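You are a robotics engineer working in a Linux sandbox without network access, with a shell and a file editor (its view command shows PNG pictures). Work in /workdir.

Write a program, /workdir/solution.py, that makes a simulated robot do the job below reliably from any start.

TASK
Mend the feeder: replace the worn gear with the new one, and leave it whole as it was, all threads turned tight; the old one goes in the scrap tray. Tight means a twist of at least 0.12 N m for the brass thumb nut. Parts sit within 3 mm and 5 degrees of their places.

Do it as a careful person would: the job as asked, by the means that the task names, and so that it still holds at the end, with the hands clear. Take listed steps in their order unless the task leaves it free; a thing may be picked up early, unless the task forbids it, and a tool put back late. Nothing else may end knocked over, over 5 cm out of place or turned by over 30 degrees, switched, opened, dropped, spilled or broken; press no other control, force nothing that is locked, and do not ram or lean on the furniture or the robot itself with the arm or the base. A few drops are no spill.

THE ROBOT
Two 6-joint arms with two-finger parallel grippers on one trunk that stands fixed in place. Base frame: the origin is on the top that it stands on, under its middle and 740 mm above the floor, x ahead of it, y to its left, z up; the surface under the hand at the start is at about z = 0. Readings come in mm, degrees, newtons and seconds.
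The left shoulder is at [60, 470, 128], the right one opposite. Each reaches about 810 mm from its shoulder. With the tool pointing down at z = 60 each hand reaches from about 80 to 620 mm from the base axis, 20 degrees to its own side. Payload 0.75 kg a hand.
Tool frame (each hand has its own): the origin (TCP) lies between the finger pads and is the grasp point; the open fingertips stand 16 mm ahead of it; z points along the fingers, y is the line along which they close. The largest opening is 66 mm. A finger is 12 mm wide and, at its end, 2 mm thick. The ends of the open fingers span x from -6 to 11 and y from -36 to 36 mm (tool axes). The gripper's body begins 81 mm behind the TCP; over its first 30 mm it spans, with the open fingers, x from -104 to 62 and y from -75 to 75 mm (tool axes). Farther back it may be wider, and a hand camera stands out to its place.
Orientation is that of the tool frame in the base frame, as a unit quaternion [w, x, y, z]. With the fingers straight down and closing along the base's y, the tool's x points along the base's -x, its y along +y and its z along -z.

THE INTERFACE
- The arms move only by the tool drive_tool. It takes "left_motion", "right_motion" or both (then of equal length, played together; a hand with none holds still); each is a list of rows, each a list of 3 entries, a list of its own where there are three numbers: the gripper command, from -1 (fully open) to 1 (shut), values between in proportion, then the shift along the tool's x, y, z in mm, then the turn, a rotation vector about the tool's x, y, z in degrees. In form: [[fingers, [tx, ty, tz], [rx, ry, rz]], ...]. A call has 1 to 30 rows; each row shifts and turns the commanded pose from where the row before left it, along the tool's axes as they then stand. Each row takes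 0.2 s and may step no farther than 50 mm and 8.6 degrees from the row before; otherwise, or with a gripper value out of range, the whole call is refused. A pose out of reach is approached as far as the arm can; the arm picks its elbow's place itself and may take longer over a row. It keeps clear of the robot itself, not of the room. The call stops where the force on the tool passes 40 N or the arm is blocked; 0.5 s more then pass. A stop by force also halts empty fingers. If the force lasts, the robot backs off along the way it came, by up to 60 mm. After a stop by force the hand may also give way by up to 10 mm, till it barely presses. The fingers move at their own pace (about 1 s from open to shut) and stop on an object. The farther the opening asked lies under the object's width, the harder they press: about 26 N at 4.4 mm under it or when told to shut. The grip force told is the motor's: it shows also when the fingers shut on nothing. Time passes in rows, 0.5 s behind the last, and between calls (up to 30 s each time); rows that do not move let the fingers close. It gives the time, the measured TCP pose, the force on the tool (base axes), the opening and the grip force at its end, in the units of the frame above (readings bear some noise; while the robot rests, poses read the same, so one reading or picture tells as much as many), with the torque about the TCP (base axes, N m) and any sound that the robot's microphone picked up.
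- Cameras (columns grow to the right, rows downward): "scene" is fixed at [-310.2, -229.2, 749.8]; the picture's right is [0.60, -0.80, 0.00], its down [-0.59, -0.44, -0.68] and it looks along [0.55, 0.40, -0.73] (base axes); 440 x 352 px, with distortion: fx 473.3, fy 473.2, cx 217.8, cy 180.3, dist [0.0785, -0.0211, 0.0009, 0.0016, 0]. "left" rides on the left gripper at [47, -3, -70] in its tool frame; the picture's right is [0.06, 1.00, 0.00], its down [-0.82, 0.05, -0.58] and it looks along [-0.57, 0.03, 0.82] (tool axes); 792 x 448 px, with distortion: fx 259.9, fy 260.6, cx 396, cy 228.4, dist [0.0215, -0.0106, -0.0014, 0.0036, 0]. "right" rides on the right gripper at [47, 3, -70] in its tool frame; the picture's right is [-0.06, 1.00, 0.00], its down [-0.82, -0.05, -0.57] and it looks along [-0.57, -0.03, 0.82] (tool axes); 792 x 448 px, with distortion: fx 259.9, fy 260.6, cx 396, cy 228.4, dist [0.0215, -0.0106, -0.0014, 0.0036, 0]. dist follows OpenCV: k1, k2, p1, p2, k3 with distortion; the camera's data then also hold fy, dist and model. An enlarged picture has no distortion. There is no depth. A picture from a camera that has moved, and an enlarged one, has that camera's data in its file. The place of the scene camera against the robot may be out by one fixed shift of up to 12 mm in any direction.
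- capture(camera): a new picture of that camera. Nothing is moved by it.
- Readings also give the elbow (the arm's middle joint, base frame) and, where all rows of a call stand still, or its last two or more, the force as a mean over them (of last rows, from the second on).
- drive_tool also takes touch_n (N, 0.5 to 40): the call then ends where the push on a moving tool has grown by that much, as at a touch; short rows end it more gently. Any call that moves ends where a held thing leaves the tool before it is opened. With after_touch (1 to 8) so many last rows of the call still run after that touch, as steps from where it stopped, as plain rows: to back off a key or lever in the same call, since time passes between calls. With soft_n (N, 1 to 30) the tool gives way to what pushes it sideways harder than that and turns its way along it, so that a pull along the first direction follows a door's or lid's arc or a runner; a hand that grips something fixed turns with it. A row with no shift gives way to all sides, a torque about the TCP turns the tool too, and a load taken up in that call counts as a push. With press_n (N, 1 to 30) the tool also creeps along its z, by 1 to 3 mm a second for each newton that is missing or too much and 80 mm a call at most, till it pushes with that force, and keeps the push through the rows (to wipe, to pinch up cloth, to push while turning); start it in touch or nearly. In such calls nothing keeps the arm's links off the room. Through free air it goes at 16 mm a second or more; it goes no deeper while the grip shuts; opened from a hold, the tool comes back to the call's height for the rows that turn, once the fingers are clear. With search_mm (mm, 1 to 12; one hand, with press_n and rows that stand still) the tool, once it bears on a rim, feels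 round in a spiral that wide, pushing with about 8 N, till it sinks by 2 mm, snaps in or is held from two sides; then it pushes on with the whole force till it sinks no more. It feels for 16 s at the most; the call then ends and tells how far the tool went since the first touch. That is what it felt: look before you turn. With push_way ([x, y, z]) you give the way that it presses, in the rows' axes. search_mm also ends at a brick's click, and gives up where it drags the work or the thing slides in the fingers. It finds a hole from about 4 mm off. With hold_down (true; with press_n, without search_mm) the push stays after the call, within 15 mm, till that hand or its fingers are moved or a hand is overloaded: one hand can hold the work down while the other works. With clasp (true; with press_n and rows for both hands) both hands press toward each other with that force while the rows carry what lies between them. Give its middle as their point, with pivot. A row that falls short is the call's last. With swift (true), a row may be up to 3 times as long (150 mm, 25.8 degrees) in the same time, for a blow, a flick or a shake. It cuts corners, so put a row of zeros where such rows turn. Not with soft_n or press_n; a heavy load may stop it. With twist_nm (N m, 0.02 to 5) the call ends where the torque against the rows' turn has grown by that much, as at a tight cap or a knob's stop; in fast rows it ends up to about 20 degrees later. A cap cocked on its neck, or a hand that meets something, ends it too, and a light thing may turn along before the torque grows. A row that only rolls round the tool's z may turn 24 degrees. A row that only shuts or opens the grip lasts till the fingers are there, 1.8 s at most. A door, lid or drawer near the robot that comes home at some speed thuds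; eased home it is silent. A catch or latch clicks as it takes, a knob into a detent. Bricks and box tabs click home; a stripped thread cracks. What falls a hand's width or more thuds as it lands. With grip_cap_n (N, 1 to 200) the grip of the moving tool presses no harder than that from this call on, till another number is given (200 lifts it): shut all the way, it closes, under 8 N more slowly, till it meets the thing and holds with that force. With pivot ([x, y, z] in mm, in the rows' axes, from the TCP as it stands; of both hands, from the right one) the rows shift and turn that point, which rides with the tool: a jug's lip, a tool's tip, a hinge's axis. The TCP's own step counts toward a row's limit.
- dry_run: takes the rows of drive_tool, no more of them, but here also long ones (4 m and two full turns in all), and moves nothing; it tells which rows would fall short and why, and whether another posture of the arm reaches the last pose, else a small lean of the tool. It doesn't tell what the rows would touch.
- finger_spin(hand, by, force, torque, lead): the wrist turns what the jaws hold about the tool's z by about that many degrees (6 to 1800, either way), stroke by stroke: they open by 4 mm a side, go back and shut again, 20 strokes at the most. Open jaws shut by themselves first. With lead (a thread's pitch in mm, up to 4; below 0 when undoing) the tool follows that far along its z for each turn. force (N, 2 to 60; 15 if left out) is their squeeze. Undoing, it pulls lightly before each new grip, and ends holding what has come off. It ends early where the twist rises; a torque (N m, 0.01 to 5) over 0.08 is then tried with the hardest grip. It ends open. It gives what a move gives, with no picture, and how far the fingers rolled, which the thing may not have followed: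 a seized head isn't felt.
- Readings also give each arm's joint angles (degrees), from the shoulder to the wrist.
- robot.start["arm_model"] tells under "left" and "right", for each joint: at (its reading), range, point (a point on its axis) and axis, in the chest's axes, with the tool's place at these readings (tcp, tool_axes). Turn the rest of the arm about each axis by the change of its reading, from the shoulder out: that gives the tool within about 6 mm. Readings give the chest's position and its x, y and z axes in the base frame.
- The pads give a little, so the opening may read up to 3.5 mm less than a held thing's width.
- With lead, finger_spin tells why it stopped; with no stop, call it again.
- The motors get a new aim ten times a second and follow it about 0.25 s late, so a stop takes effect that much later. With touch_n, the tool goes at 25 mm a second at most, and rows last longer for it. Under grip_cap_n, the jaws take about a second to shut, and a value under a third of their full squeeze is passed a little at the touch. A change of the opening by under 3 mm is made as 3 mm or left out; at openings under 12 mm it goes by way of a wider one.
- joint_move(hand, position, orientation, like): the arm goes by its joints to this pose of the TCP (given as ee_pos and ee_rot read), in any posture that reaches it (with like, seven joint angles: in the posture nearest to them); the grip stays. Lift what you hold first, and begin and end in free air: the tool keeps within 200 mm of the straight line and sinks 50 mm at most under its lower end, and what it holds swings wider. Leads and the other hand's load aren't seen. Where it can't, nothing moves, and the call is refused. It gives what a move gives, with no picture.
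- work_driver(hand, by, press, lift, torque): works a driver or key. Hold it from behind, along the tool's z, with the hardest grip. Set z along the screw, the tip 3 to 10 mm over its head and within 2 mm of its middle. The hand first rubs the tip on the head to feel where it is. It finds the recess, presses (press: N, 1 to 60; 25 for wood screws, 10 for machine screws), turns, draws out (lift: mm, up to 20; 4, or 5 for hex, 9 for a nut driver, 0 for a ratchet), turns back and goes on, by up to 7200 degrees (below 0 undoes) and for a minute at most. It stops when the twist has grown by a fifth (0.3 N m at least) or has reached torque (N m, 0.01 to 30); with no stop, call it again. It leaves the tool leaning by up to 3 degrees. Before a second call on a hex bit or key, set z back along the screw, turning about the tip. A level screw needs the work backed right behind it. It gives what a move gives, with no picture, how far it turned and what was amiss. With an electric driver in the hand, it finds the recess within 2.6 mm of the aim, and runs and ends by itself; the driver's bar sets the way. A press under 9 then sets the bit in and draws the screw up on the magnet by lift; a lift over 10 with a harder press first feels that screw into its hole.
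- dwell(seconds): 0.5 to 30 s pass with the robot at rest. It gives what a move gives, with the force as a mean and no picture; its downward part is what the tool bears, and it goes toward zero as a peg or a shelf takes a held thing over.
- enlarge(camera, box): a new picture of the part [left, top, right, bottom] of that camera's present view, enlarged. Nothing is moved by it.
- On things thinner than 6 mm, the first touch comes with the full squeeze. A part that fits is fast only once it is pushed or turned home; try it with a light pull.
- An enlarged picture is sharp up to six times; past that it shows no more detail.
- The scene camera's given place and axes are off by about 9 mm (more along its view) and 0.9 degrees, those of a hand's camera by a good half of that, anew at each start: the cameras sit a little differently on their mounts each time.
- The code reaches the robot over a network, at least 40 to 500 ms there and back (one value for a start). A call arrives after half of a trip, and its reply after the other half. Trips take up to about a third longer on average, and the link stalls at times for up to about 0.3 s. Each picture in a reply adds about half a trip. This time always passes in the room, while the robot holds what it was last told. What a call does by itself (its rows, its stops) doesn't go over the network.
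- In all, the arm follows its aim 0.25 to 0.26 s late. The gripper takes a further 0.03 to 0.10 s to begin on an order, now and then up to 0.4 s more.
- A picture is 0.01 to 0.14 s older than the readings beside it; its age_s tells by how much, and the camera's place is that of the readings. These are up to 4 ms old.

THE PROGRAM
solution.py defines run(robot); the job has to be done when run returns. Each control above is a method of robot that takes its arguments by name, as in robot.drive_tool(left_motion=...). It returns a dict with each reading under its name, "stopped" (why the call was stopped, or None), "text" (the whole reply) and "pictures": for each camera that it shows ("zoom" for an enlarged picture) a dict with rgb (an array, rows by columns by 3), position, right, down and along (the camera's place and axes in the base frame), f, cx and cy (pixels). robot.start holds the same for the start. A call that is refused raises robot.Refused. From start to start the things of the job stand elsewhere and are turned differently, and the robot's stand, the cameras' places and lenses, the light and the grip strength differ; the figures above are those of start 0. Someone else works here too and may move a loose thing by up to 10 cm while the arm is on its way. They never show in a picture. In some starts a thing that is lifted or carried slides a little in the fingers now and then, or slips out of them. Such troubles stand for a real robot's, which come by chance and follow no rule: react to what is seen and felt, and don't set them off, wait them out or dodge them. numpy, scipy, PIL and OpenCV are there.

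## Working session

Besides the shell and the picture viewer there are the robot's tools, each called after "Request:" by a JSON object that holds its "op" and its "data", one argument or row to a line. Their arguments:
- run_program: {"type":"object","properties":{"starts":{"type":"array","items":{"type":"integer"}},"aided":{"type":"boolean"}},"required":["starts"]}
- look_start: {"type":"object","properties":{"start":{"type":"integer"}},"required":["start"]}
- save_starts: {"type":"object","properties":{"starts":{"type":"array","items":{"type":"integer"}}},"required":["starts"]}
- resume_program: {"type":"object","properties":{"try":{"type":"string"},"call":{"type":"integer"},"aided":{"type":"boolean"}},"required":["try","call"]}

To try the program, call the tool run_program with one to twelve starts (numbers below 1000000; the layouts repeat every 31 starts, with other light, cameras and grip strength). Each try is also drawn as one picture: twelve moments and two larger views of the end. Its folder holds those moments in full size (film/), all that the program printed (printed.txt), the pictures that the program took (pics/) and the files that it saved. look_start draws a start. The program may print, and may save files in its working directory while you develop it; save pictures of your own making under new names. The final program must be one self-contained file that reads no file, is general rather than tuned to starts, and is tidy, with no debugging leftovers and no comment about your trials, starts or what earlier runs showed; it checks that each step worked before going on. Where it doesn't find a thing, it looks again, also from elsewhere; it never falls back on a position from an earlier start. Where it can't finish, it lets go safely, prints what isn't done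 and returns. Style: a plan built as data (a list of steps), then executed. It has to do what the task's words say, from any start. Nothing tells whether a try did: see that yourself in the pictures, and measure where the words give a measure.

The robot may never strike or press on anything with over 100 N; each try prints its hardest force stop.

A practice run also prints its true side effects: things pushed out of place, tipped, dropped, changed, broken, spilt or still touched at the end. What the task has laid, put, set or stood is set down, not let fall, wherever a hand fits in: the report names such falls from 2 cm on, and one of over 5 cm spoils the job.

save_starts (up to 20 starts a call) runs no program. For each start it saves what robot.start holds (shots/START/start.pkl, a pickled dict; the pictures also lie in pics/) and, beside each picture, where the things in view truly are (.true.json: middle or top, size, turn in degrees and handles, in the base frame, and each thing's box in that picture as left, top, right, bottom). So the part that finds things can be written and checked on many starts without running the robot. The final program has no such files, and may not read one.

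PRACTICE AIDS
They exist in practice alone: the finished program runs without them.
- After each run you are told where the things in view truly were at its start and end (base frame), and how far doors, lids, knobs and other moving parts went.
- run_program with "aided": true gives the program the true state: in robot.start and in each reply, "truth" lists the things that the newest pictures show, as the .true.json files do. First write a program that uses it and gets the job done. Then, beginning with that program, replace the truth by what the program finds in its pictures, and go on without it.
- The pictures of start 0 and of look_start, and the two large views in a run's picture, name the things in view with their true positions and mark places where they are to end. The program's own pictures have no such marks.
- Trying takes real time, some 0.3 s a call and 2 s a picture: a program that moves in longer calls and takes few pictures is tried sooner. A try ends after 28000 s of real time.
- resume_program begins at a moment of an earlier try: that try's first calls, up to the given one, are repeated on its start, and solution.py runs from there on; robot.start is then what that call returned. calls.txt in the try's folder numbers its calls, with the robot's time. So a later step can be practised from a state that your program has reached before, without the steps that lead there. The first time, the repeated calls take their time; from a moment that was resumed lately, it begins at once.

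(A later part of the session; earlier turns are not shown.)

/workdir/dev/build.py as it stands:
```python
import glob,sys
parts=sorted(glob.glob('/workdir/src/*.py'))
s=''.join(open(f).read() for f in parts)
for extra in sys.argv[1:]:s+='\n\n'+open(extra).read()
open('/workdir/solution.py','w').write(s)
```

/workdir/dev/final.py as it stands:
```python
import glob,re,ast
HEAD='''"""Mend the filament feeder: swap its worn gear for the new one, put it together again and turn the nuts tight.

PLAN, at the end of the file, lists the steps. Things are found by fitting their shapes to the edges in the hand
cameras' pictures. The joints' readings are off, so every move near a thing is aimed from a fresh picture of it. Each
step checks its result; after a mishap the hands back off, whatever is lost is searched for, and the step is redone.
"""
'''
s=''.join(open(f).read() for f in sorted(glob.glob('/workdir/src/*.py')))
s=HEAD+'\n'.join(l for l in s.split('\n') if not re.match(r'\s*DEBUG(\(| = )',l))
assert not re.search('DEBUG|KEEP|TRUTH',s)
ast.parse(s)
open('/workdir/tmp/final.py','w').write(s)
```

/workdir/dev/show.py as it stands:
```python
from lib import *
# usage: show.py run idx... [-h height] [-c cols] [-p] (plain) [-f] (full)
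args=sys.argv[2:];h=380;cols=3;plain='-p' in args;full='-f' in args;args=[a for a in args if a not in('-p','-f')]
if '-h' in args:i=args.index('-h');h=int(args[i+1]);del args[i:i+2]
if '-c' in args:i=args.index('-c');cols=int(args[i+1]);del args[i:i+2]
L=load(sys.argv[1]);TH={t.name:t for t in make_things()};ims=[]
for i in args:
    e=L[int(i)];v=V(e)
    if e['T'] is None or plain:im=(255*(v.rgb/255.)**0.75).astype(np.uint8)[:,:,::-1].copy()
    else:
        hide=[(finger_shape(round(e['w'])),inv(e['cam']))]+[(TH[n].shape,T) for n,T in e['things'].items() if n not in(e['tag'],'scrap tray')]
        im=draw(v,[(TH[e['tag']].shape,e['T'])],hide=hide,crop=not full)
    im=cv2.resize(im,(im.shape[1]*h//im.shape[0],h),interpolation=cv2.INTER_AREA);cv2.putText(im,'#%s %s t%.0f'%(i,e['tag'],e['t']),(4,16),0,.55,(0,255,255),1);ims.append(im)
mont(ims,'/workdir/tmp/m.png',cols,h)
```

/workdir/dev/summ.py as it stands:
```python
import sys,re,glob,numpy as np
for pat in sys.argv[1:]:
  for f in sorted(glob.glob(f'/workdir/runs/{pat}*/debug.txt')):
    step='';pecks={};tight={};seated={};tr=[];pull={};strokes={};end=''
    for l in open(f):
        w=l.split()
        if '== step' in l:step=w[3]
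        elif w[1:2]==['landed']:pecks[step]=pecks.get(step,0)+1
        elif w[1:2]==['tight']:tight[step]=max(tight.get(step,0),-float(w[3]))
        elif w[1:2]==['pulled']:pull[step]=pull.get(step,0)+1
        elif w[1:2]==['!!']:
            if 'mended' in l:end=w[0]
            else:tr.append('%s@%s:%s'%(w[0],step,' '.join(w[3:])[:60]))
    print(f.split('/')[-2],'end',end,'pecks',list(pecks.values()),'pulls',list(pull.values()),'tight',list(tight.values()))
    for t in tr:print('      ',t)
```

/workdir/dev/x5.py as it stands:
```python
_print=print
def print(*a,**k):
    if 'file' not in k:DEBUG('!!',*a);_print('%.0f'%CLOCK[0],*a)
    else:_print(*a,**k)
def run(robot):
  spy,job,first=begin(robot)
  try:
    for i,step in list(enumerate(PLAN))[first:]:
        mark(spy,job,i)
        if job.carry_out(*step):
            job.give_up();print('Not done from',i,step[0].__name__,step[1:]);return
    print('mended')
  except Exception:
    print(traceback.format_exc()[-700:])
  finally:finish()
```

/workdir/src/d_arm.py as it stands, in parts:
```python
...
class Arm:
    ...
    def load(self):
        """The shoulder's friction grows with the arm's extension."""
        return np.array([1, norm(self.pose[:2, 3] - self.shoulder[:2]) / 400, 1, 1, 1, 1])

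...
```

View /workdir/tmp/m.png

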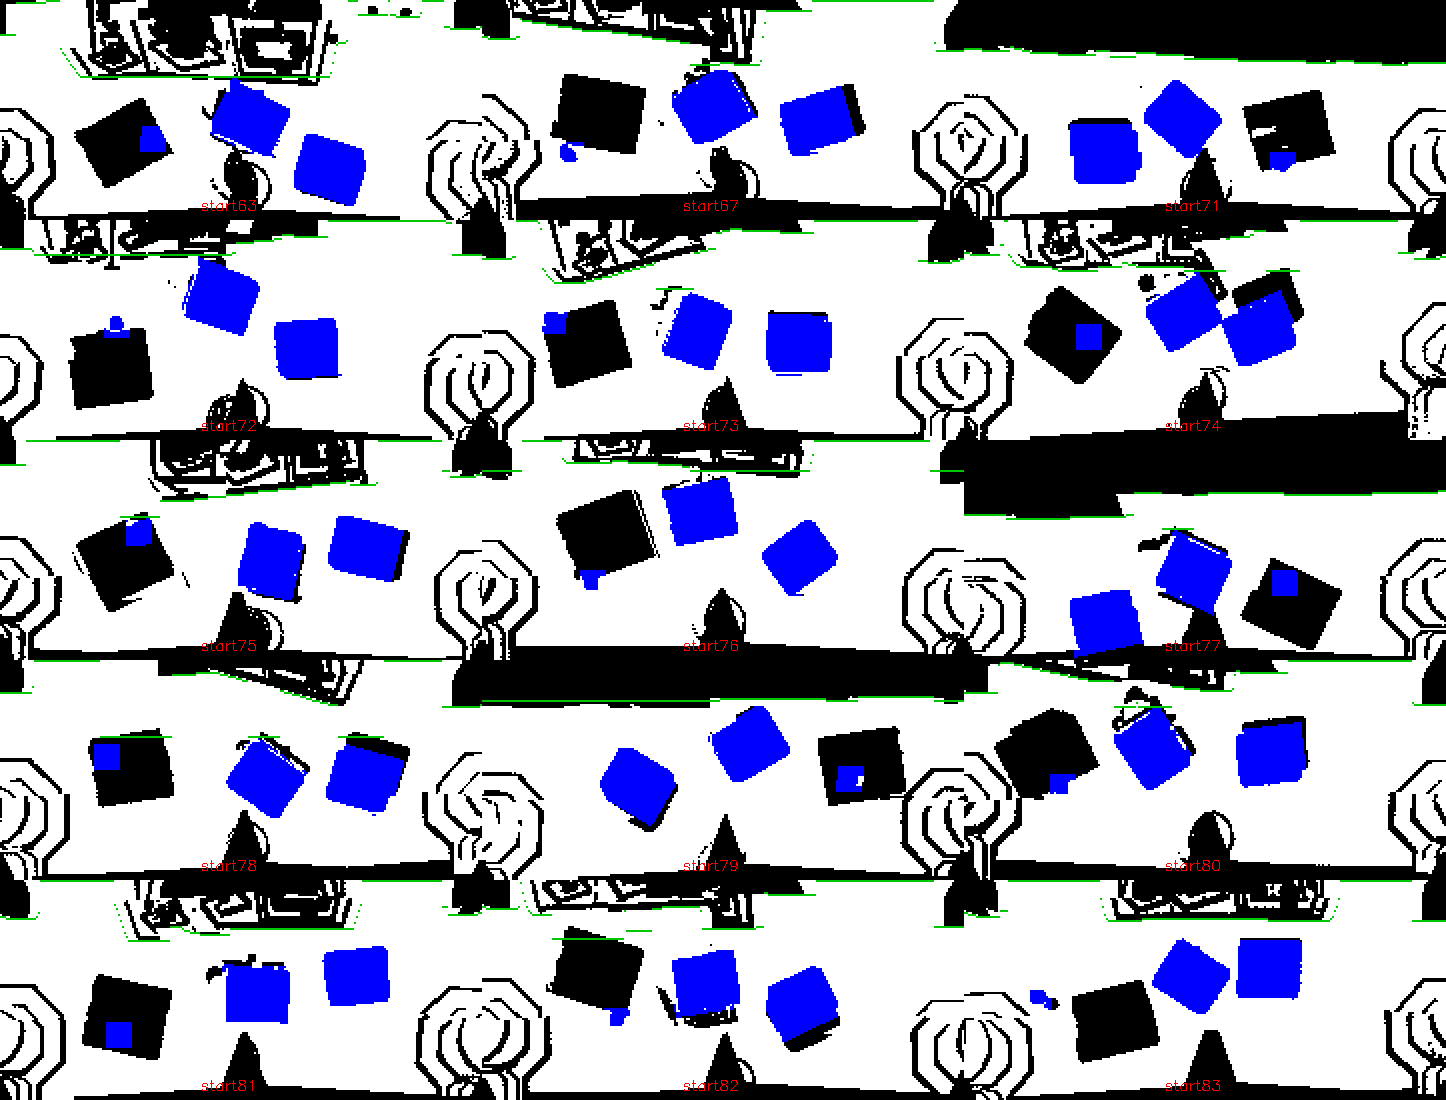

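```bash
cd /workdir; python3 dev/final.py; python3 dev/lint.py tmp/final.py; python3 dev/build.py dev/xh.py dev/x5.py
```

```text
undefined names []
unused defs []
unused names ['_']
attrs set, never read []
attrs unknown ['Refused', 'drive_tool', 'enlarge']
long []
```

Request:
{"op": "run_program", "data": {
  "starts": [75,84,85,86,87,88,90,91,92,93,94,95]
}}

```text
start 75: the program ran to its end; ended at 1354 s after 958 calls; force stops 0; side effects: none; picture: runs/045_start75/film.png
truly, at the start (base frame, mm): filament feeder middle [130.0, -53.0, 46.0], turned -13.0 degrees; new gear middle [195.0, 209.0, 16.0], turned 23.0 degrees; idler lever middle [143.0, -66.0, 68.0], turned -13.0 degrees; feeder cover middle [130.0, -53.0, 89.0], turned -13.0 degrees; brass thumb nut middle [96.0, -46.0, 93.0], turned -13.0 degrees; brass thumb nut middle [164.0, -61.0, 93.0], turned -13.0 degrees; worn gear middle [130.0, -53.0, 65.0], turned -13.0 degrees; scrap tray top [157.0, -241.0, 4.0], turned -105.0 degrees; scrap tray middle [157.0, -241.0, 11.0], turned -105.0 degrees; spares board middle [122.0, 227.0, 8.0], turned -61.0 degrees; feeder leaflet middle [393.0, -27.0, 133.0], turned -86.0 degrees
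truly, at the end (base frame, mm): filament feeder middle [133.0, -49.0, 46.0], turned -2.0 degrees; new gear middle [133.0, -48.0, 65.0], turned -15.0 degrees; idler lever middle [147.0, -58.0, 68.0], turned -3.0 degrees; feeder cover middle [133.0, -48.0, 89.0], turned -3.0 degrees; brass thumb nut middle [98.0, -47.0, 93.0], turned 161.0 degrees; brass thumb nut middle [168.0, -50.0, 93.0], turned -105.0 degrees; worn gear middle [153.0, -239.0, 11.0], turned -14.0 degrees; scrap tray top [157.0, -241.0, 4.0], turned -105.0 degrees; scrap tray middle [157.0, -241.0, 11.0], turned -105.0 degrees; spares board middle [122.0, 227.0, 8.0], turned -61.0 degrees
777 Trouble: the first nut is not to be seen.
1354 mended

start 84: the program ran to its end; ended at 1311 s after 1064 calls; force stops 0; side effects: none; picture: runs/045_start84/film.png
truly, at the start (base frame, mm): filament feeder middle [117.0, 7.0, 46.0], turned 97.0 degrees; new gear middle [41.0, -201.0, 16.0], turned 173.0 degrees; idler lever middle [124.0, 23.0, 68.0], turned 97.0 degrees; feeder cover middle [117.0, 7.0, 89.0], turned 97.0 degrees; brass thumb nut middle [122.0, -28.0, 93.0], turned 97.0 degrees; brass thumb nut middle [113.0, 42.0, 93.0], turned 97.0 degrees; spares board middle [38.0, -235.0, 8.0], turned 56.0 degrees; scrap tray middle [11.0, 152.0, 11.0], turned 65.0 degrees
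truly, at the end (base frame, mm): filament feeder middle [118.0, 5.0, 46.0], turned 94.0 degrees; idler lever middle [126.0, 20.0, 68.0], turned 95.0 degrees; feeder cover middle [118.0, 5.0, 89.0], turned 94.0 degrees; brass thumb nut middle [121.0, -30.0, 93.0], turned -72.0 degrees; brass thumb nut middle [115.0, 40.0, 93.0], turned -175.0 degrees; worn gear middle [11.0, 152.0, 11.0], turned -27.0 degrees; scrap tray top [11.0, 152.0, 4.0], turned 65.0 degrees; spares board middle [38.0, -235.0, 8.0], turned 56.0 degrees; scrap tray middle [11.0, 152.0, 11.0], turned 65.0 degrees
1311 mended

start 85: the program ran to its end; ended at 3038 s after 1293 calls; force stops 4, the hardest at 50 N; side effects: none; picture: runs/045_start85/film.png
truly, at the start (base frame, mm): filament feeder middle [211.0, 14.0, 46.0], turned -93.0 degrees; new gear middle [79.0, 273.0, 8.0], turned -111.0 degrees; idler lever middle [202.0, -1.0, 68.0], turned -93.0 degrees; feeder cover middle [211.0, 14.0, 89.0], turned -93.0 degrees; brass thumb nut middle [214.0, 49.0, 93.0], turned -93.0 degrees; brass thumb nut middle [209.0, -21.0, 93.0], turned -93.0 degrees; scrap tray top [192.0, -247.0, 4.0], turned -121.0 degrees; feeder leaflet middle [409.0, 65.0, 133.0], turned -97.0 degrees; scrap tray middle [192.0, -247.0, 11.0], turned -121.0 degrees; spares board middle [153.0, 244.0, 8.0], turned -112.0 degrees
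truly, at the end (base frame, mm): filament feeder middle [211.0, 12.0, 46.0], turned -93.0 degrees; idler lever middle [201.0, -2.0, 68.0], turned -93.0 degrees; feeder cover middle [211.0, 13.0, 89.0], turned 87.0 degrees; brass thumb nut middle [212.0, 47.0, 93.0], turned 11.0 degrees; brass thumb nut middle [209.0, -23.0, 93.0], turned 93.0 degrees; worn gear middle [192.0, -246.0, 11.0], turned -33.0 degrees; scrap tray top [192.0, -247.0, 4.0], turned -121.0 degrees; scrap tray middle [192.0, -247.0, 11.0], turned -121.0 degrees; spares board middle [154.0, 241.0, 8.0], turned -111.0 degrees
509 Trouble: the lever slipped out of the fingers.
700 Trouble: the lever cannot be found.
992 Trouble: the lever cannot be found.
1178 Trouble: the lever cannot be found.
1503 Trouble: the left arm met something on its way.
1718 Trouble: the lever is not to be seen.
1917 Trouble: the lever cannot be found.
2169 Trouble: the lever cannot be found.
2532 Trouble: the cover is not to be seen.
3038 mended

start 86: the program ran to its end; ended at 1229 s after 983 calls; force stops 0; side effects: none; picture: runs/045_start86/film.png
truly, at the start (base frame, mm): filament feeder middle [130.0, -21.0, 46.0], turned 51.0 degrees; new gear middle [46.0, -248.0, 16.0], turned 102.0 degrees; idler lever middle [146.0, -15.0, 68.0], turned 51.0 degrees; feeder cover middle [130.0, -21.0, 89.0], turned 51.0 degrees; brass thumb nut middle [108.0, -48.0, 93.0], turned 51.0 degrees; brass thumb nut middle [152.0, 7.0, 93.0], turned 51.0 degrees; spares board middle [95.0, -219.0, 8.0], turned 101.0 degrees; scrap tray middle [-1.0, 200.0, 11.0], turned 77.0 degrees
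truly, at the end (base frame, mm): filament feeder middle [131.0, -17.0, 46.0], turned 55.0 degrees; idler lever middle [147.0, -10.0, 68.0], turned 55.0 degrees; feeder cover middle [131.0, -17.0, 89.0], turned 55.0 degrees; brass thumb nut middle [111.0, -45.0, 93.0], turned 118.0 degrees; brass thumb nut middle [151.0, 12.0, 93.0], turned -116.0 degrees; worn gear middle [1.0, 205.0, 11.0], turned 75.0 degrees; scrap tray top [-1.0, 200.0, 4.0], turned 77.0 degrees; spares board middle [95.0, -219.0, 8.0], turned 101.0 degrees; scrap tray middle [-1.0, 200.0, 11.0], turned 77.0 degrees
1229 mended

start 87: the program ran to its end; ended at 1284 s after 900 calls; force stops 0; side effects: none; picture: runs/045_start87/film.png
truly, at the start (base frame, mm): filament feeder middle [143.0, -53.0, 46.0], turned 114.0 degrees; new gear middle [119.0, -238.0, 16.0], turned -80.0 degrees; idler lever middle [145.0, -36.0, 68.0], turned 114.0 degrees; feeder cover middle [143.0, -53.0, 89.0], turned 114.0 degrees; brass thumb nut middle [157.0, -85.0, 93.0], turned 114.0 degrees; brass thumb nut middle [129.0, -21.0, 93.0], turned 114.0 degrees; scrap tray top [63.0, 140.0, 4.0], turned 105.0 degrees; spares board middle [84.0, -231.0, 8.0], turned 74.0 degrees; scrap tray middle [63.0, 140.0, 11.0], turned 105.0 degrees
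truly, at the end (base frame, mm): filament feeder middle [135.0, -52.0, 46.0], turned 120.0 degrees; idler lever middle [135.0, -35.0, 68.0], turned 119.0 degrees; feeder cover middle [135.0, -52.0, 89.0], turned 120.0 degrees; brass thumb nut middle [153.0, -82.0, 93.0], turned -44.0 degrees; brass thumb nut middle [118.0, -22.0, 93.0], turned -169.0 degrees; worn gear middle [64.0, 142.0, 11.0], turned 171.0 degrees; scrap tray top [63.0, 140.0, 4.0], turned 105.0 degrees; spares board middle [84.0, -231.0, 8.0], turned 74.0 degrees; scrap tray middle [63.0, 140.0, 11.0], turned 105.0 degrees
1284 mended

start 88: the program ran to its end; ended at 1149 s after 726 calls; force stops 0; side effects: none; picture: runs/045_start88/film.png
truly, at the start (base frame, mm): filament feeder middle [139.0, 38.0, 46.0], turned 114.0 degrees; new gear middle [10.0, -208.0, 16.0], turned 49.0 degrees; idler lever middle [141.0, 55.0, 68.0], turned 114.0 degrees; feeder cover middle [139.0, 38.0, 89.0], turned 114.0 degrees; brass thumb nut middle [153.0, 6.0, 93.0], turned 114.0 degrees; brass thumb nut middle [125.0, 70.0, 93.0], turned 114.0 degrees
truly, at the end (base frame, mm): filament feeder middle [139.0, 45.0, 46.0], turned 111.0 degrees; idler lever middle [142.0, 61.0, 68.0], turned 110.0 degrees; feeder cover middle [139.0, 45.0, 89.0], turned 110.0 degrees; brass thumb nut middle [151.0, 12.0, 93.0], turned -177.0 degrees; brass thumb nut middle [126.0, 77.0, 93.0], turned -159.0 degrees; worn gear middle [0.0, 200.0, 11.0], turned 6.0 degrees; scrap tray top [2.0, 199.0, 4.0], turned 66.0 degrees; scrap tray middle [2.0, 199.0, 11.0], turned 66.0 degrees; spares board middle [7.0, -156.0, 8.0], turned 100.0 degrees
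1149 mended

start 90: the program ran to its end; ended at 1134 s after 762 calls; force stops 0; side effects: none; picture: runs/045_start90/film.png
truly, at the start (base frame, mm): filament feeder middle [135.0, -25.0, 46.0], turned 126.0 degrees; idler lever middle [134.0, -8.0, 68.0], turned 126.0 degrees; feeder cover middle [135.0, -25.0, 89.0], turned 126.0 degrees; brass thumb nut middle [156.0, -54.0, 93.0], turned 126.0 degrees; brass thumb nut middle [115.0, 3.0, 93.0], turned 126.0 degrees; scrap tray top [16.0, 193.0, 4.0], turned 77.0 degrees; spares board middle [126.0, -229.0, 8.0], turned 74.0 degrees; scrap tray middle [16.0, 193.0, 11.0], turned 77.0 degrees
truly, at the end (base frame, mm): filament feeder middle [135.0, -30.0, 46.0], turned 112.0 degrees; idler lever middle [137.0, -13.0, 68.0], turned 112.0 degrees; feeder cover middle [135.0, -30.0, 89.0], turned 112.0 degrees; brass thumb nut middle [148.0, -62.0, 93.0], turned -148.0 degrees; brass thumb nut middle [121.0, 2.0, 93.0], turned -25.0 degrees; worn gear middle [15.0, 196.0, 11.0], turned 171.0 degrees; scrap tray top [16.0, 193.0, 4.0], turned 77.0 degrees; spares board middle [126.0, -229.0, 8.0], turned 74.0 degrees; scrap tray middle [16.0, 193.0, 11.0], turned 77.0 degrees
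1133 mended

start 91: the program ran to its end; ended at 1548 s after 856 calls; force stops 0; side effects: none; picture: runs/045_start91/film.png
truly, at the start (base frame, mm): filament feeder middle [222.0, 121.0, 46.0], turned -103.0 degrees; new gear middle [165.0, 236.0, 16.0], turned 12.0 degrees; idler lever middle [210.0, 108.0, 68.0], turned -103.0 degrees; feeder cover middle [222.0, 121.0, 89.0], turned -103.0 degrees; brass thumb nut middle [230.0, 155.0, 93.0], turned -103.0 degrees; brass thumb nut middle [214.0, 86.0, 93.0], turned -103.0 degrees; scrap tray top [170.0, -75.0, 4.0], turned -78.0 degrees; feeder leaflet middle [422.0, 128.0, 133.0], turned -96.0 degrees; scrap tray middle [170.0, -75.0, 11.0], turned -78.0 degrees; spares board middle [189.0, 319.0, 8.0], turned -67.0 degrees
truly, at the end (base frame, mm): filament feeder middle [217.0, 123.0, 46.0], turned -105.0 degrees; idler lever middle [205.0, 112.0, 68.0], turned -106.0 degrees; feeder cover middle [217.0, 123.0, 89.0], turned -106.0 degrees; brass thumb nut middle [226.0, 157.0, 93.0], turned -142.0 degrees; brass thumb nut middle [208.0, 90.0, 93.0], turned -7.0 degrees; worn gear middle [171.0, -69.0, 11.0], turned -168.0 degrees; scrap tray top [170.0, -75.0, 4.0], turned -78.0 degrees; spares board middle [189.0, 319.0, 8.0], turned -67.0 degrees; feeder leaflet middle [422.0, 128.0, 133.0], turned -96.0 degrees; scrap tray middle [170.0, -75.0, 11.0], turned -78.0 degrees
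408 Trouble: the second nut slipped out of the fingers.
1090 Trouble: the second nut is not to be seen.
1548 mended

start 92: the program ran to its end; ended at 1006 s after 746 calls; force stops 0; side effects: none; picture: runs/045_start92/film.png
truly, at the start (base frame, mm): filament feeder middle [183.0, -72.0, 46.0], turned -103.0 degrees; new gear middle [134.0, 273.0, 16.0], turned -66.0 degrees; idler lever middle [171.0, -84.0, 68.0], turned -103.0 degrees; feeder cover middle [183.0, -72.0, 89.0], turned -103.0 degrees; brass thumb nut middle [191.0, -38.0, 93.0], turned -103.0 degrees; brass thumb nut middle [175.0, -106.0, 93.0], turned -103.0 degrees; scrap tray top [122.0, -228.0, 4.0], turned -53.0 degrees; spares board middle [137.0, 196.0, 8.0], turned -69.0 degrees; scrap tray middle [122.0, -228.0, 11.0], turned -53.0 degrees
truly, at the end (base frame, mm): filament feeder middle [181.0, -76.0, 46.0], turned -105.0 degrees; idler lever middle [169.0, -88.0, 68.0], turned -105.0 degrees; feeder cover middle [181.0, -75.0, 89.0], turned -105.0 degrees; brass thumb nut middle [190.0, -42.0, 93.0], turned -97.0 degrees; brass thumb nut middle [172.0, -110.0, 93.0], turned -32.0 degrees; worn gear middle [120.0, -231.0, 11.0], turned -172.0 degrees; scrap tray top [122.0, -227.0, 4.0], turned -53.0 degrees; scrap tray middle [122.0, -227.0, 11.0], turned -53.0 degrees; spares board middle [137.0, 196.0, 8.0], turned -69.0 degrees; feeder leaflet middle [401.0, -66.0, 133.0], turned -87.0 degrees
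795 Trouble: the second nut is not to be seen.
1006 mended

start 93: the program ran to its end; ended at 1402 s after 931 calls; force stops 0; side effects: none; picture: runs/045_start93/film.png
truly, at the start (base frame, mm): filament feeder middle [137.0, 63.0, 46.0], turned -133.0 degrees; new gear middle [195.0, 219.0, 7.0], turned -144.0 degrees; idler lever middle [120.0, 58.0, 68.0], turned -133.0 degrees; feeder cover middle [137.0, 63.0, 89.0], turned -133.0 degrees; brass thumb nut middle [161.0, 88.0, 93.0], turned -133.0 degrees; brass thumb nut middle [113.0, 37.0, 93.0], turned -133.0 degrees; worn gear middle [137.0, 63.0, 65.0], turned -133.0 degrees; scrap tray top [149.0, -116.0, 4.0], turned -88.0 degrees; feeder leaflet middle [392.0, 122.0, 133.0], turned -108.0 degrees; scrap tray middle [149.0, -116.0, 11.0], turned -88.0 degrees; spares board middle [77.0, 272.0, 8.0], turned -100.0 degrees
truly, at the end (base frame, mm): filament feeder middle [119.0, 70.0, 46.0], turned -146.0 degrees; new gear middle [119.0, 70.0, 65.0], turned -136.0 degrees; idler lever middle [102.0, 69.0, 68.0], turned -146.0 degrees; feeder cover middle [119.0, 70.0, 89.0], turned -146.0 degrees; brass thumb nut middle [148.0, 89.0, 93.0], turned -5.0 degrees; brass thumb nut middle [90.0, 50.0, 93.0], turned -125.0 degrees; worn gear middle [148.0, -118.0, 11.0], turned 152.0 degrees; scrap tray top [150.0, -115.0, 4.0], turned -88.0 degrees; spares board middle [77.0, 272.0, 8.0], turned -100.0 degrees; feeder leaflet middle [392.0, 122.0, 133.0], turned -108.0 degrees; scrap tray middle [150.0, -115.0, 11.0], turned -88.0 degrees
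1402 mended

start 94: the program ran to its end; ended at 1375 s after 751 calls; force stops 0; side effects: none; picture: runs/045_start94/film.png
truly, at the start (base frame, mm): filament feeder middle [132.0, -17.0, 46.0], turned -110.0 degrees; new gear middle [99.0, 177.0, 16.0], turned -93.0 degrees; idler lever middle [118.0, -28.0, 68.0], turned -110.0 degrees; feeder cover middle [132.0, -17.0, 89.0], turned -110.0 degrees; brass thumb nut middle [144.0, 16.0, 93.0], turned -110.0 degrees; brass thumb nut middle [119.0, -50.0, 93.0], turned -110.0 degrees; worn gear middle [132.0, -17.0, 65.0], turned -110.0 degrees; scrap tray top [40.0, -172.0, 4.0], turned -102.0 degrees; feeder leaflet middle [322.0, 67.0, 133.0], turned -89.0 degrees; spares board middle [82.0, 224.0, 8.0], turned -64.0 degrees; scrap tray middle [40.0, -172.0, 11.0], turned -102.0 degrees
truly, at the end (base frame, mm): filament feeder middle [130.0, -12.0, 46.0], turned -106.0 degrees; new gear middle [130.0, -12.0, 65.0], turned -15.0 degrees; idler lever middle [118.0, -24.0, 68.0], turned -104.0 degrees; feeder cover middle [130.0, -11.0, 89.0], turned 74.0 degrees; brass thumb nut middle [140.0, 22.0, 93.0], turned -6.0 degrees; brass thumb nut middle [121.0, -45.0, 93.0], turned -80.0 degrees; worn gear middle [39.0, -173.0, 11.0], turned 18.0 degrees; scrap tray top [40.0, -172.0, 4.0], turned -102.0 degrees; spares board middle [82.0, 224.0, 8.0], turned -64.0 degrees; scrap tray middle [40.0, -172.0, 11.0], turned -102.0 degrees; feeder leaflet middle [322.0, 67.0, 133.0], turned -89.0 degrees
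522 Trouble: the cover slipped out of the fingers.
1375 mended

start 95: the program ran to its end; ended at 1006 s after 714 calls; force stops 0; side effects: none; picture: runs/045_start95/film.png
truly, at the start (base frame, mm): filament feeder middle [161.0, -2.0, 46.0], turned -58.0 degrees; new gear middle [136.0, 284.0, 16.0], turned 71.0 degrees; idler lever middle [162.0, -20.0, 68.0], turned -58.0 degrees; feeder cover middle [161.0, -2.0, 89.0], turned -58.0 degrees; brass thumb nut middle [143.0, 27.0, 93.0], turned -58.0 degrees; brass thumb nut middle [180.0, -32.0, 93.0], turned -58.0 degrees; scrap tray top [177.0, -254.0, 4.0], turned -76.0 degrees; feeder leaflet middle [396.0, -93.0, 133.0], turned -84.0 degrees; scrap tray middle [177.0, -254.0, 11.0], turned -76.0 degrees; spares board middle [94.0, 239.0, 8.0], turned -59.0 degrees
truly, at the end (base frame, mm): filament feeder middle [159.0, -2.0, 46.0], turned -67.0 degrees; idler lever middle [157.0, -20.0, 68.0], turned -67.0 degrees; feeder cover middle [159.0, -2.0, 89.0], turned -68.0 degrees; brass thumb nut middle [146.0, 30.0, 93.0], turned 130.0 degrees; brass thumb nut middle [173.0, -34.0, 93.0], turned 20.0 degrees; worn gear middle [173.0, -260.0, 11.0], turned -13.0 degrees; scrap tray top [177.0, -254.0, 4.0], turned -76.0 degrees; scrap tray middle [177.0, -254.0, 11.0], turned -76.0 degrees; spares board middle [94.0, 239.0, 8.0], turned -59.0 degrees; feeder leaflet middle [396.0, -93.0, 133.0], turned -84.0 degrees
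1006 mended
```

```bash
cd /workdir; python3 dev/summ.py 045 | grep end; awk '$1>=495 && $1<=2330' runs/045_start85/debug.txt | grep -v "    lower\|    pull\|overview\|TEXT stops so far: [0-9], the hardest at [0-9]* N$" | cut -c1-210 | head -120
```

```text
045_start75 end 1354 pecks [1, 1, 2, 1, 1] pulls [1, 1, 1, 1] tight [0.26, 0.3]
045_start84 end 1311 pecks [1, 1, 1, 1, 1] pulls [1, 1, 1, 1] tight [0.29, 0.27]
045_start85 end 3038 pecks [1, 1, 1, 1, 1] pulls [1, 1, 1, 1] tight [0.28, 0.29]
045_start86 end 1229 pecks [1, 2, 1, 1, 1] pulls [1, 1, 1, 1] tight [0.29, 0.3]
045_start87 end 1284 pecks [1, 1, 1, 1, 1] pulls [1, 1, 1, 1] tight [0.32, 0.27]
045_start88 end 1149 pecks [1, 1, 1, 1, 1] pulls [1, 1, 1, 1] tight [0.28, 0.3]
045_start90 end 1133 pecks [1, 2, 2, 1, 1] pulls [1, 1, 1, 1] tight [0.28, 0.32]
045_start91 end 1548 pecks [1, 2, 2, 1, 1] pulls [1, 1, 1, 1] tight [0.26, 0.32]
045_start92 end 1006 pecks [1, 2, 1, 1, 1] pulls [1, 1, 1, 1] tight [0.28, 0.29]
045_start93 end 1402 pecks [1, 3, 1, 1, 1] pulls [1, 1, 1, 1] tight [0.31, 0.29]
045_start94 end 1375 pecks [1, 1, 1, 1, 1] pulls [1, 1, 1, 1] tight [0.31, 0.29]
045_start95 end 1006 pecks [1, 1, 1, 1, 1] pulls [1, 1, 1, 1] tight [0.32, 0.29]
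500   take lever [ 0.89 -0.18 -0.04 -0.17  0.1   0.55] 6.70
502   opening 10.10
506   in hand lever 0.92 [-0.28  0.07 -0.2   0.07 -0.6   2.16] #68
506   place lever 5.69 (array([ 216., -120.]), np.float64(150.0))
509     TEXT heard: thud | stopped in row 5 (right hand): the held thing left the tool; the commanded pose is now the measured one
509     STOPPED stopped in row 5 (right hand): the held thing left the tool; the commanded pose is now the measured one [220.23 -28.7  167.37]
509 !! Trouble: the lever slipped out of the fingers.
544   sighting lever 0.75 [289.97 -99.37   6.23] 173.17 57.08
544   sighting lever 0.65 [296.01 -59.06   5.11] 172.90 56.97
556   identify lever [   0.27    0.21    0.39    0.36    0.36    0.39    0.36    0.37  -77.16 -114.51  -39.19  -51.96  -48.16  -38.83  -52.94  -51.45] [298.15 -37.75   6.01] 89.98 #75
561   identify lever [   0.25    0.6     0.7     0.7     0.36    0.36    0.38    0.38 -104.18   40.39   44.4    44.4   -57.13  -57.13  -47.45  -47.45] [293.53 -68.44   6.7 ] 57.00 #76
572   feeder 25 0.99 [ 5.35  6.72 -0.85 -0.03  0.04  1.29] at [205.51  10.73  -0.86] #77
608   sighting lever 0.78 [292.81 -69.8    6.55] 173.15 57.06
620   identify lever [   0.3     0.22    0.72    0.72    0.4     0.4     0.4     0.38  -77.37 -120.55   49.46   49.46  -39.99  -39.99  -39.86  -48.34] [292.63 -67.22   9.23] 57.07 #84
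632   feeder 25 0.99 [ 1.37 -0.34  0.44  0.07 -0.17  0.2 ] at [205.25   9.33   0.43] #85
670   sighting lever 0.74 [306.01 -35.54  20.99] 173.18 179.76
670   sighting lever 0.67 [302.52 -81.24   5.89] 9.53 89.94
683   identify lever [   0.18    0.34    0.42    0.38    0.67    0.4     0.28    0.37 -122.19  -71.85  -30.91  -46.37   59.87  -34.9   -80.52  -52.14] [302.43 -47.62  21.84] 89.28 #92
689   identify lever [  0.31   0.39   0.34   0.26   0.38   0.29   0.3    0.38 -77.89 -46.77 -59.9  -52.78 -41.36 -44.04 -74.58 -43.18] [298.15 -34.97   6.65] 90.06 #93
700   feeder 25 0.99 [-1.43  0.06 -0.19 -0.07  0.3  -0.22] at [205.04  11.9   -0.18] #94
700 !! Trouble: the lever cannot be found.
742   sighting lever 0.76 [290.9  -96.27   5.71] 173.13 57.03
742   sighting lever 0.65 [295.88 -58.57   5.3 ] 172.94 56.96
742   sighting lever 0.60 [348.31 -28.14   5.29] -87.86 89.94
756   identify lever [   0.16    0.25    0.4     0.38    0.51    0.51    0.28    0.25 -100.22 -104.69  -36.18  -45.84    3.72    3.72  -86.81  -92.56] [294.73 -38.62  15.26] 91.84 #101
762   identify lever [  0.38   0.29   0.37   0.42   0.5    0.61   0.54   0.56 -51.35 -81.33 -54.22 -29.69   0.63  35.45  13.5   24.6 ] [305.28 -61.28   1.84] 91.02 #102
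768   identify lever [  0.38   0.24   0.26   0.26   0.41   0.29   0.43   0.28 -48.81 -99.97 -93.49 -90.26 -29.75 -43.36 -25.46 -61.45] [318.48 -87.07  25.15] 178.88 #103
778   feeder 25 0.99 [-0.58 -0.46 -0.11 -0.04  0.05  0.02] at [204.97  10.38  -0.11] #104
778   sighting lever 0.60 [168.21 -13.13  70.53] 176.15 0.62
800   identify lever [   0.34    0.21    0.17    0.16    0.38    0.16    0.47    0.54  -66.35  -94.42 -140.66 -154.09  -42.04 -126.31   -8.5    10.92] [164.68  38.54  92.51] 173.94 #105
832   sighting lever 0.79 [292.98 -69.46   6.14] 173.05 57.08
844   identify lever [  0.25   0.36   0.39   0.39   0.68   0.38   0.37   0.27 -91.7  -60.39 -39.12 -39.12  56.64 -41.94 -49.47 -85.46] [308.37 -40.47   2.62] 90.59 #112
855   feeder 25 0.99 [-0.01 -0.12  0.07 -0.   -0.01  0.02] at [205.1   10.     0.07] #113
855   sighting lever 0.57 [167.85 -12.97  72.12] 176.23 0.57
876   identify lever [   0.27    0.51    0.3     0.15    0.41    0.16    0.52    0.59  -99.97    2.89  -87.55 -159.57  -31.76 -126.2    16.12   35.84] [164.62  28.57 106.71] 177.90 #114
876   lever 3 0.60 [ 0.33 -0.52 -2.48 -0.29 -0.03 -0.11] at [164.59  28.75 108.34] #115
881   lever 10 0.38 [-0.79  0.24  3.6  -0.09 -0.06  0.  ] at [165.41  28.92 104.74] #116
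910   sighting lever 0.91 [291.83 -93.99   5.73] 173.10 57.04
910   sighting lever 0.89 [ 85.54 280.67   6.02] 161.35 57.14
910   sighting lever 0.76 [165.5  320.21   5.38] -32.24 89.98
910   sighting lever 0.68 [306.31 -33.76  19.88] 173.14 179.78
910   sighting lever 0.63 [ 60.1  207.93   5.83] 159.93 57.15
927   identify lever [   0.2     0.31    0.4     0.38    0.47    0.47    0.48    0.46 -119.79  -77.68  -43.88  -49.86  -11.81  -11.81   -6.19  -10.04] [ 98.44 323.17  22.23] 179.91 #123
932   identify lever [  0.32   0.32   0.41   0.41   0.5    0.5    0.35   0.35 -74.87 -74.87 -36.71 -36.71  -0.96  -0.96 -58.38 -58.38] [111.3  312.3    4.38] 89.28 #124
937   identify lever [   0.35    0.08    0.33    0.33    0.5     0.5     0.36    0.15  -46.41 -165.85  -72.96  -72.96   -0.93   -0.93  -54.12  -97.13] [ 79.74 194.63   6.09] 90.27 #125
947   identify lever [  0.29   0.36   0.4    0.36   0.65   0.39   0.42   0.39 -82.89 -55.6  -38.8  -50.84  52.14 -38.07 -30.43 -38.84] [307.26 -48.01   6.17] 90.69 #126
951   identify lever [  0.27   0.52   0.4    0.46   0.43   0.51   0.3    0.55 -89.91   9.27 -39.3  -14.51 -16.35   3.03 -76.57  19.92] [298.16 -36.01  26.12] 177.63 #127
961   feeder 25 0.99 [ 0.34  0.29  0.1   0.05 -0.02 -0.03] at [205.41   9.69   0.1 ] #128
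961   sighting lever 0.59 [168.12 -14.2   68.04] 176.21 0.97
961   sighting lever 0.57 [173.12  57.86  88.88] 176.05 179.01
981   identify lever [   0.27    0.32    0.16    0.16    0.36    0.19    0.28    0.28  -69.66  -75.38 -147.94 -156.78  -48.18  -68.8   -84.29  -84.29] [166.39 -13.84  73.94] 91.61 #129
992   identify lever [   0.31    0.34    0.27    0.25    0.41    0.41    0.37    0.4   -61.2   -50.38 -100.77 -106.94  -19.32  -19.32  -36.87  -25.67] [173.91  12.73  71.54] 91.02 #130
992 !! Trouble: the lever cannot be found.
1022   sighting lever 0.75 [ 289.89 -103.71    6.15] 173.18 57.04
1022   sighting lever 0.67 [296.54 -58.3    5.13] 172.96 56.96
1035   identify lever [  0.34   0.36   0.42   0.38   0.43   0.44   0.35   0.4  -49.3  -63.58 -27.8  -49.59 -13.8  -23.09 -42.31 -36.65] [303.6  -54.93   6.33] 90.03 #137
1040   identify lever [  0.27   0.33   0.39   0.39   0.43   0.39   0.4    0.38 -68.92 -73.35 -41.86 -41.86 -30.3  -39.45 -41.05 -50.16] [ 310.72 -103.3     2.96] 90.00 #138
1052   feeder 25 0.99 [-0.01  0.19 -0.25  0.03 -0.04  0.01] at [205.27   9.85  -0.25] #139
1088   sighting lever 0.78 [292.5  -69.39   6.42] 173.20 57.06
1101   identify lever [   0.25    0.22    0.39    0.39    0.44    0.39    0.36    0.36  -74.91 -115.57  -41.78  -41.78  -24.23  -41.51  -51.94  -51.94] [295.56 -43.84  11.88] 89.88 #146
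1113   feeder 25 0.99 [ 0.68  0.33  0.06  0.02 -0.09 -0.06] at [205.27   9.58   0.06] #147
1152   sighting lever 0.70 [306.45 -34.68  21.24] 173.09 179.76
1167   identify lever [  0.34   0.34   0.38   0.38   0.41   0.41   0.25   0.41 -71.26 -68.68 -42.85 -44.25 -33.42 -33.42 -74.78 -36.23] [296.86 -41.66   8.37] 89.98 #154
1178   feeder 25 0.99 [-0.08 -0.24  0.03 -0.03  0.02 -0.01] at [204.94  10.37   0.03] #155
1178 !! Trouble: the lever cannot be found.
1221   sighting lever 0.76 [290.55 -99.4    5.89] 173.09 57.03
1221   sighting lever 0.68 [296.23 -58.86   5.24] 172.92 56.96
1221   sighting lever 0.56 [348.78 -28.27   5.29] -80.66 89.92
1236   identify lever [   0.31    0.17    0.42    0.35    0.53    0.39    0.35    0.4   -73.43 -141.34  -34.43  -54.36    8.8   -40.47  -58.42  -39.23] [303.96 -46.97  17.54] 89.33 #162
1243   identify lever [   0.23    0.23    0.47    0.36    0.48    0.4     0.38    0.3  -116.02 -116.02  -10.98  -51.5    -8.03  -36.7   -47.48  -82.96] [304.37 -46.77  15.41] 88.80 #163
1250   identify lever [  0.28   0.33   0.61   0.72   0.32   0.21   0.41   0.4  -93.81 -72.59  23.94  50.06 -38.65 -98.5  -36.29 -36.34] [324.89 -62.76   8.29] 56.90 #164
1262   feeder 25 0.99 [-1.2  -0.32 -0.08  0.01  0.14  0.04] at [204.92  11.42  -0.08] #165
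1262   sighting lever 0.57 [167.36 -10.6   73.67] 176.06 3.94
1287   identify lever [   0.2     0.26    0.18    0.13    0.15    0.3     0.36    0.28 -131.17  -71.81 -133.68 -157.04 -124.68  -45.17  -38.69  -86.63] [164.84  32.02  96.17] 175.90 #166
1321   sighting lever 0.78 [292.77 -69.79   6.12] 173.13 57.05
1338   identify lever [  0.27   0.38   0.36   0.38   0.57   0.4    0.3    0.34 -76.32 -53.17 -57.88 -43.58  25.32 -37.64 -77.38 -63.55] [306.88 -43.8    8.23] 89.67 #173
1350   feeder 25 0.99 [ 0.52  0.65  0.31  0.04 -0.06 -0.07] at [205.38   9.83   0.31] #174
1350   sighting lever 0.59 [168.16 -14.28  66.83] 176.10 1.91
1374   identify lever [   0.38    0.37    0.18    0.36    0.47    0.2     0.08    0.11  -35.74  -37.29 -136.49  -61.41   -7.3   -66.92 -161.78 -103.36] [172.12 -13.15  71.33] 89.56 #175
1407   sighting lever 0.88 [292.29 -93.45   5.22] 173.11 57.02
1407   sighting lever 0.85 [ 85.37 281.29   5.91] 161.56 57.14
1407   sighting lever 0.67 [299.19 -39.35   7.25] 72.53 89.89
1407   sighting lever 0.58 [181.75 313.78   8.9 ] -5.30 90.05
1407   sighting lever 0.56 [232.25 184.48  20.5 ] 32.37 179.64
1428   identify lever [   0.22    0.06    0.41    0.41    0.69    0.7     0.46    0.45  -77.54 -175.05  -39.79  -39.79   38.13   39.66  -10.71  -14.61] [ 87.92 272.69   9.38] 90.09 #182
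1428   lever 3 0.70 [-0.41 -0.14  0.06  0.    0.01  0.  ] at [ 87.91 272.83   9.78] #183
1433   lever 10 0.61 [-3.3   6.74  1.49 -0.13 -0.    0.01] at [ 84.32 266.94  13.08] #184
1437 == step 8 scrap ('worn gear',) call 541
1437   grip cost 3.84 slant 0.00 rest 0 to False room 3.70
1446   feeder 25 0.96 [-3.69 -5.47  1.23 -0.12 -0.46 -2.46] at [199.94  14.18   1.23] #185
1449   feeder 0 0.93 [ 0.    0.09 -0.72 -0.05 -0.04 -0.06] at [200.99  17.16  -0.7 ] #186
1456   take worn gear [-0.04  0.72 -0.04  0.63 -0.33  0.11] -5.40
1457   opening 14.80
1461   in hand worn gear 0.90 [-0.05  0.05 -0.76 -0.24 -0.61  0.  ] #187
1465   scrap tray 25 1.00 [ 0.68 -2.52 -0.44 -0.24 -0.19  0.05] at [ 185.4  -240.94    0.4 ] #188
1468   in hand worn gear 0.85 [-0.1  -0.01 -0.04  0.11 -0.22  0.  ] #189
1476   down worn gear [ 185.37 -240.23    4.72] 0.44
1480   worn gear 5 0.59 [-0.02 -1.06 -0.38 -0.11  0.15  1.02] at [ 185.   -240.79    4.4 ] #190
1480   scrap tray 5 1.00 [-0.58 -0.01 -2.04 -0.08 -0.    0.02] at [ 185.12 -241.45   -1.63] #191
1483 == step 9 fit ('new gear',) call 571
1483   grip cost 380.38 slant 0.00 rest 90 to 90.00 room -0.51
1496   new gear 25 0.96 [ 0.39  1.03 -0.08 -0.01  1.96 -0.01] at [ 75.93 268.16   8.87] #192
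1499   new gear 6 0.87 [ 0.06 -0.56 -0.51  0.08 -0.32 -0.  ] at [ 76.4  267.95   8.31] #193
1503     TEXT stops so far: 1, the hardest at 43 N | stopped in row 5 (left hand): the force on the tool passed its limit at 43 N (the readings are from after the stop); the commanded pose is now the measured o
1503     STOPPED stopped in row 5 (left hand): the force on the tool passed its limit at 43 N (the readings are from after the stop); the commanded pose is now the measured one [ 68.67 267.28  25.66]
1503 !! Trouble: the left arm met something on its way.
1508   grip cost 366.89 slant 16.00 rest 90 to 90.00 room 0.20
1514   new gear 25 0.97 [-0.17 -1.98  0.52 -0.14  0.03 -0.  ] at [ 75.97 268.27   6.32] #194
1518   new gear 6 0.89 [ 0.07 -0.65  0.02  0.01 -0.1  -0.01] at [ 75.93 268.2    5.67] #195
1524     TEXT stops so far: 2, the hardest at 47 N | stopped in row 2 (left hand): the force on the tool passed its limit at 47 N (the readings are from after the stop); the commanded pose is now the measured o
1524     STOPPED stopped in row 2 (left hand): the force on the tool passed its limit at 47 N (the readings are from after the stop); the commanded pose is now the measured one [ 64.22 264.28  22.48]
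1526     TEXT stops so far: 3, the hardest at 50 N | stopped in row 2 (left hand): the force on the tool passed its limit at 50 N (the readings are from after the stop); the commanded pose is now the measured o
1526     STOPPED stopped in row 2 (left hand): the force on the tool passed its limit at 50 N (the readings are from after the stop); the commanded pose is now the measured one [ 63.99 263.89  22.21]
1529     TEXT stops so far: 4, the hardest at 50 N | stopped in row 2 (left hand): the force on the tool passed its limit at 40 N (the readings are from after the stop); the commanded pose is now the measured o
1529     STOPPED stopped in row 2 (left hand): the force on the tool passed its limit at 40 N (the readings are from after the stop); the commanded pose is now the measured one [ 64.24 263.58  22.18]
1533   take new gear [ 0.62 -0.05  0.37  0.34 -0.13  0.13] 21.20
1534   opening 13.70
1538   place new gear 12.78 (array([228., 132.]), np.float64(119.99999999999999))
1548   room 4.00 #196
1555   down new gear [226.03 136.03  -2.26] 90.50
```

View /workdir/runs/045_start85/film.png

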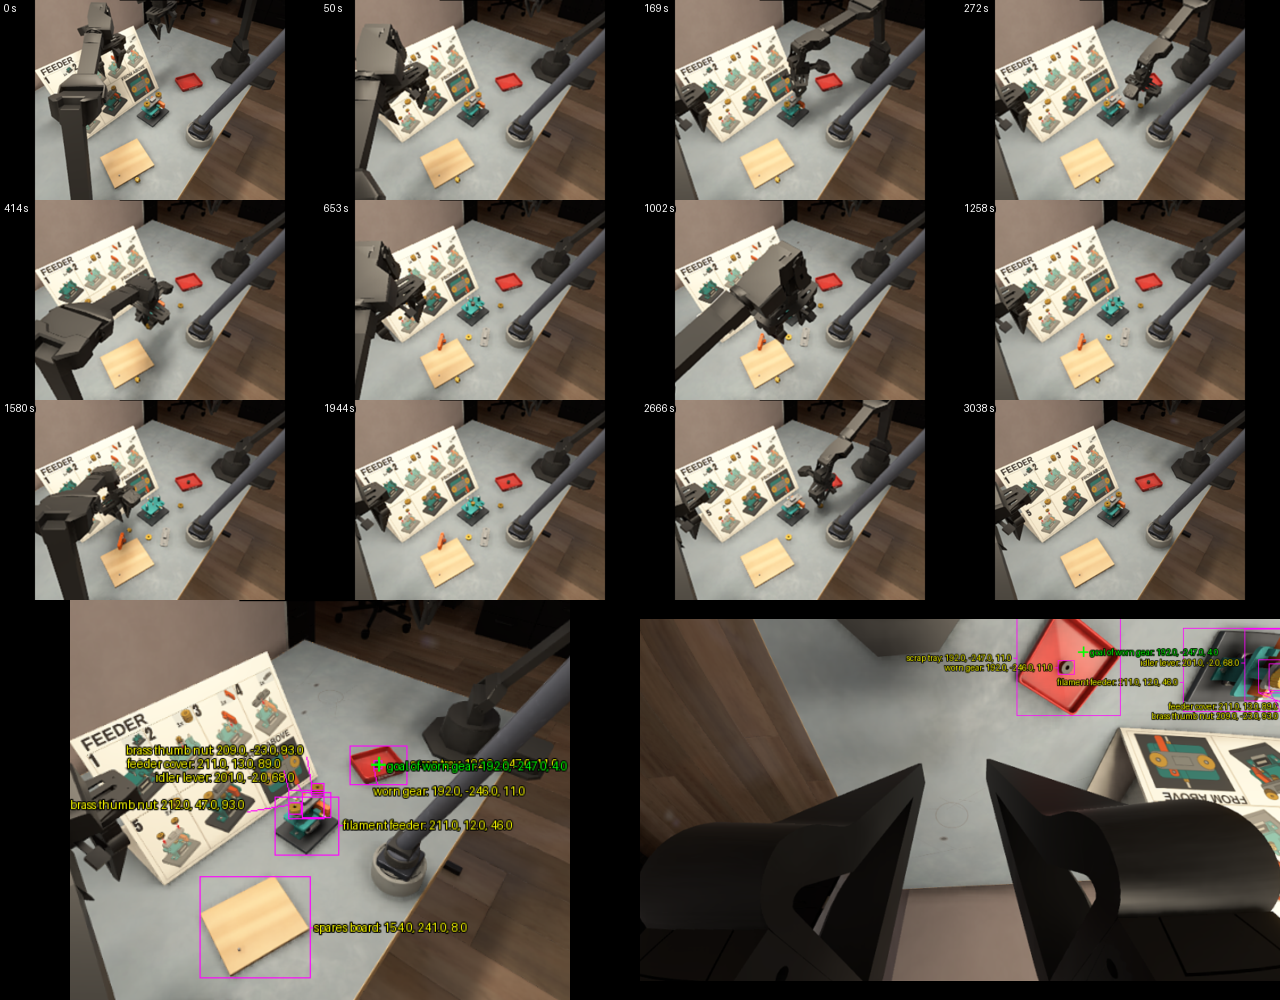

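```bash
cd /workdir; awk '$1>=1556 && $1<=2330' runs/045_start85/debug.txt | grep -v "    lower\|    pull\|overview\|TEXT stops so far: [0-9], the hardest at [0-9]* N$" | cut -c1-170 | grep -v "feeder\|sighting" | sed 's/identify \([a-z ]*\)\[[^]]*\]/identify \1/' | tail -32; grep overview runs/045_start85/debug.txt | sed -n 7,13p; grep -l "spares board" shots/*/pics/*true.json | head -1 | xargs python3 -c "
import json,sys
for t in json.load(open(sys.argv[1])) if isinstance(json.load(open(sys.argv[1])),list) else json.load(open(sys.argv[1])).values():print(str(t)[:600])" | grep -i board | cut -c1-700; cd dev; python3 show.py 045_start85 69 70 71 72 73 74 -c 3 -h 280
```

```text
1690   aim (0, 0) [ 1.4  -1.46  1.45 -0.8  -0.5   0.19]
1700   in hand new gear 0.72 [ 0.05  0.03 -0.17 -0.04 -0.08  0.  ] #216
1700   landed [-0.02  0.25  0.5  -0.31  1.25  0.04] 12.00 
1706   new gear 5 0.49 [-0.28 -0.87  1.04  0.02  0.06  0.64] at [206.64   8.11  59.77] #218
1706   seated [-0.57 -0.86  1.77 -0.36  1.35  0.05]
1708 == step 10 fit ('lever',) call 704
1708   grip cost 154.40 slant 0.00 rest 90 to 32.00 room 115.24
1718   lever 25 0.48 [ 14.19  24.91 -25.83   0.19  -0.01  -0.03] at [100.76 235.04  -1.1 ] #219
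1718 !! Trouble: the lever is not to be seen.
1767   identify lever  [295.36 -59.35  11.47] 56.89 #226
1773   identify lever  [328.01 -67.99   5.25] 57.19 #227
1778   identify lever  [298.01 -56.26   5
1783   identify lever  [297.89 -56.96   5
1844   identify lever  [294.94 -65.28   8.5 ] 57.05 #237
1902   identify lever  [298.77 -55.41   5
1906   identify lever  [298.52 -55.54   5
1917 !! Trouble: the lever cannot be found.
1965   identify lever  [296.91 -35.79  15.24] 91.82 #254
1973   identify lever  [298.   -39.03   6
1980   identify lever  [321.37 -84.69  27.34] 179.55 #256
2043   identify lever  [120.88 169.2    7.82] 89.65 #264
2053   identify lever  [352.56 -86.2    9
2088   identify lever  [167.34 -10.8   77
2133   identify lever  [297.29 -35.05  13.41] 91.90 #274
2139   identify lever  [298.27 -32.73  13.89] 92.17 #275
2169   identify lever  [173.19  -9.66  72
2169 !! Trouble: the lever cannot be found.
2212   identify lever  [292.94 -94.83   5.77] 57.14 #284
2218   identify lever  [297.32 -57.27   7
2223   identify lever  [302.25   2.03  12.99] 0.93 #286
2284   identify lever  [121.01 169.87   8.02] 89.66 #294
2294   identify lever  [297.72 -57.99   5
522   overview #69
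525   overview #70
529   overview #71
538   overview #72
541   overview #73
544   overview #74
587   overview #78
```

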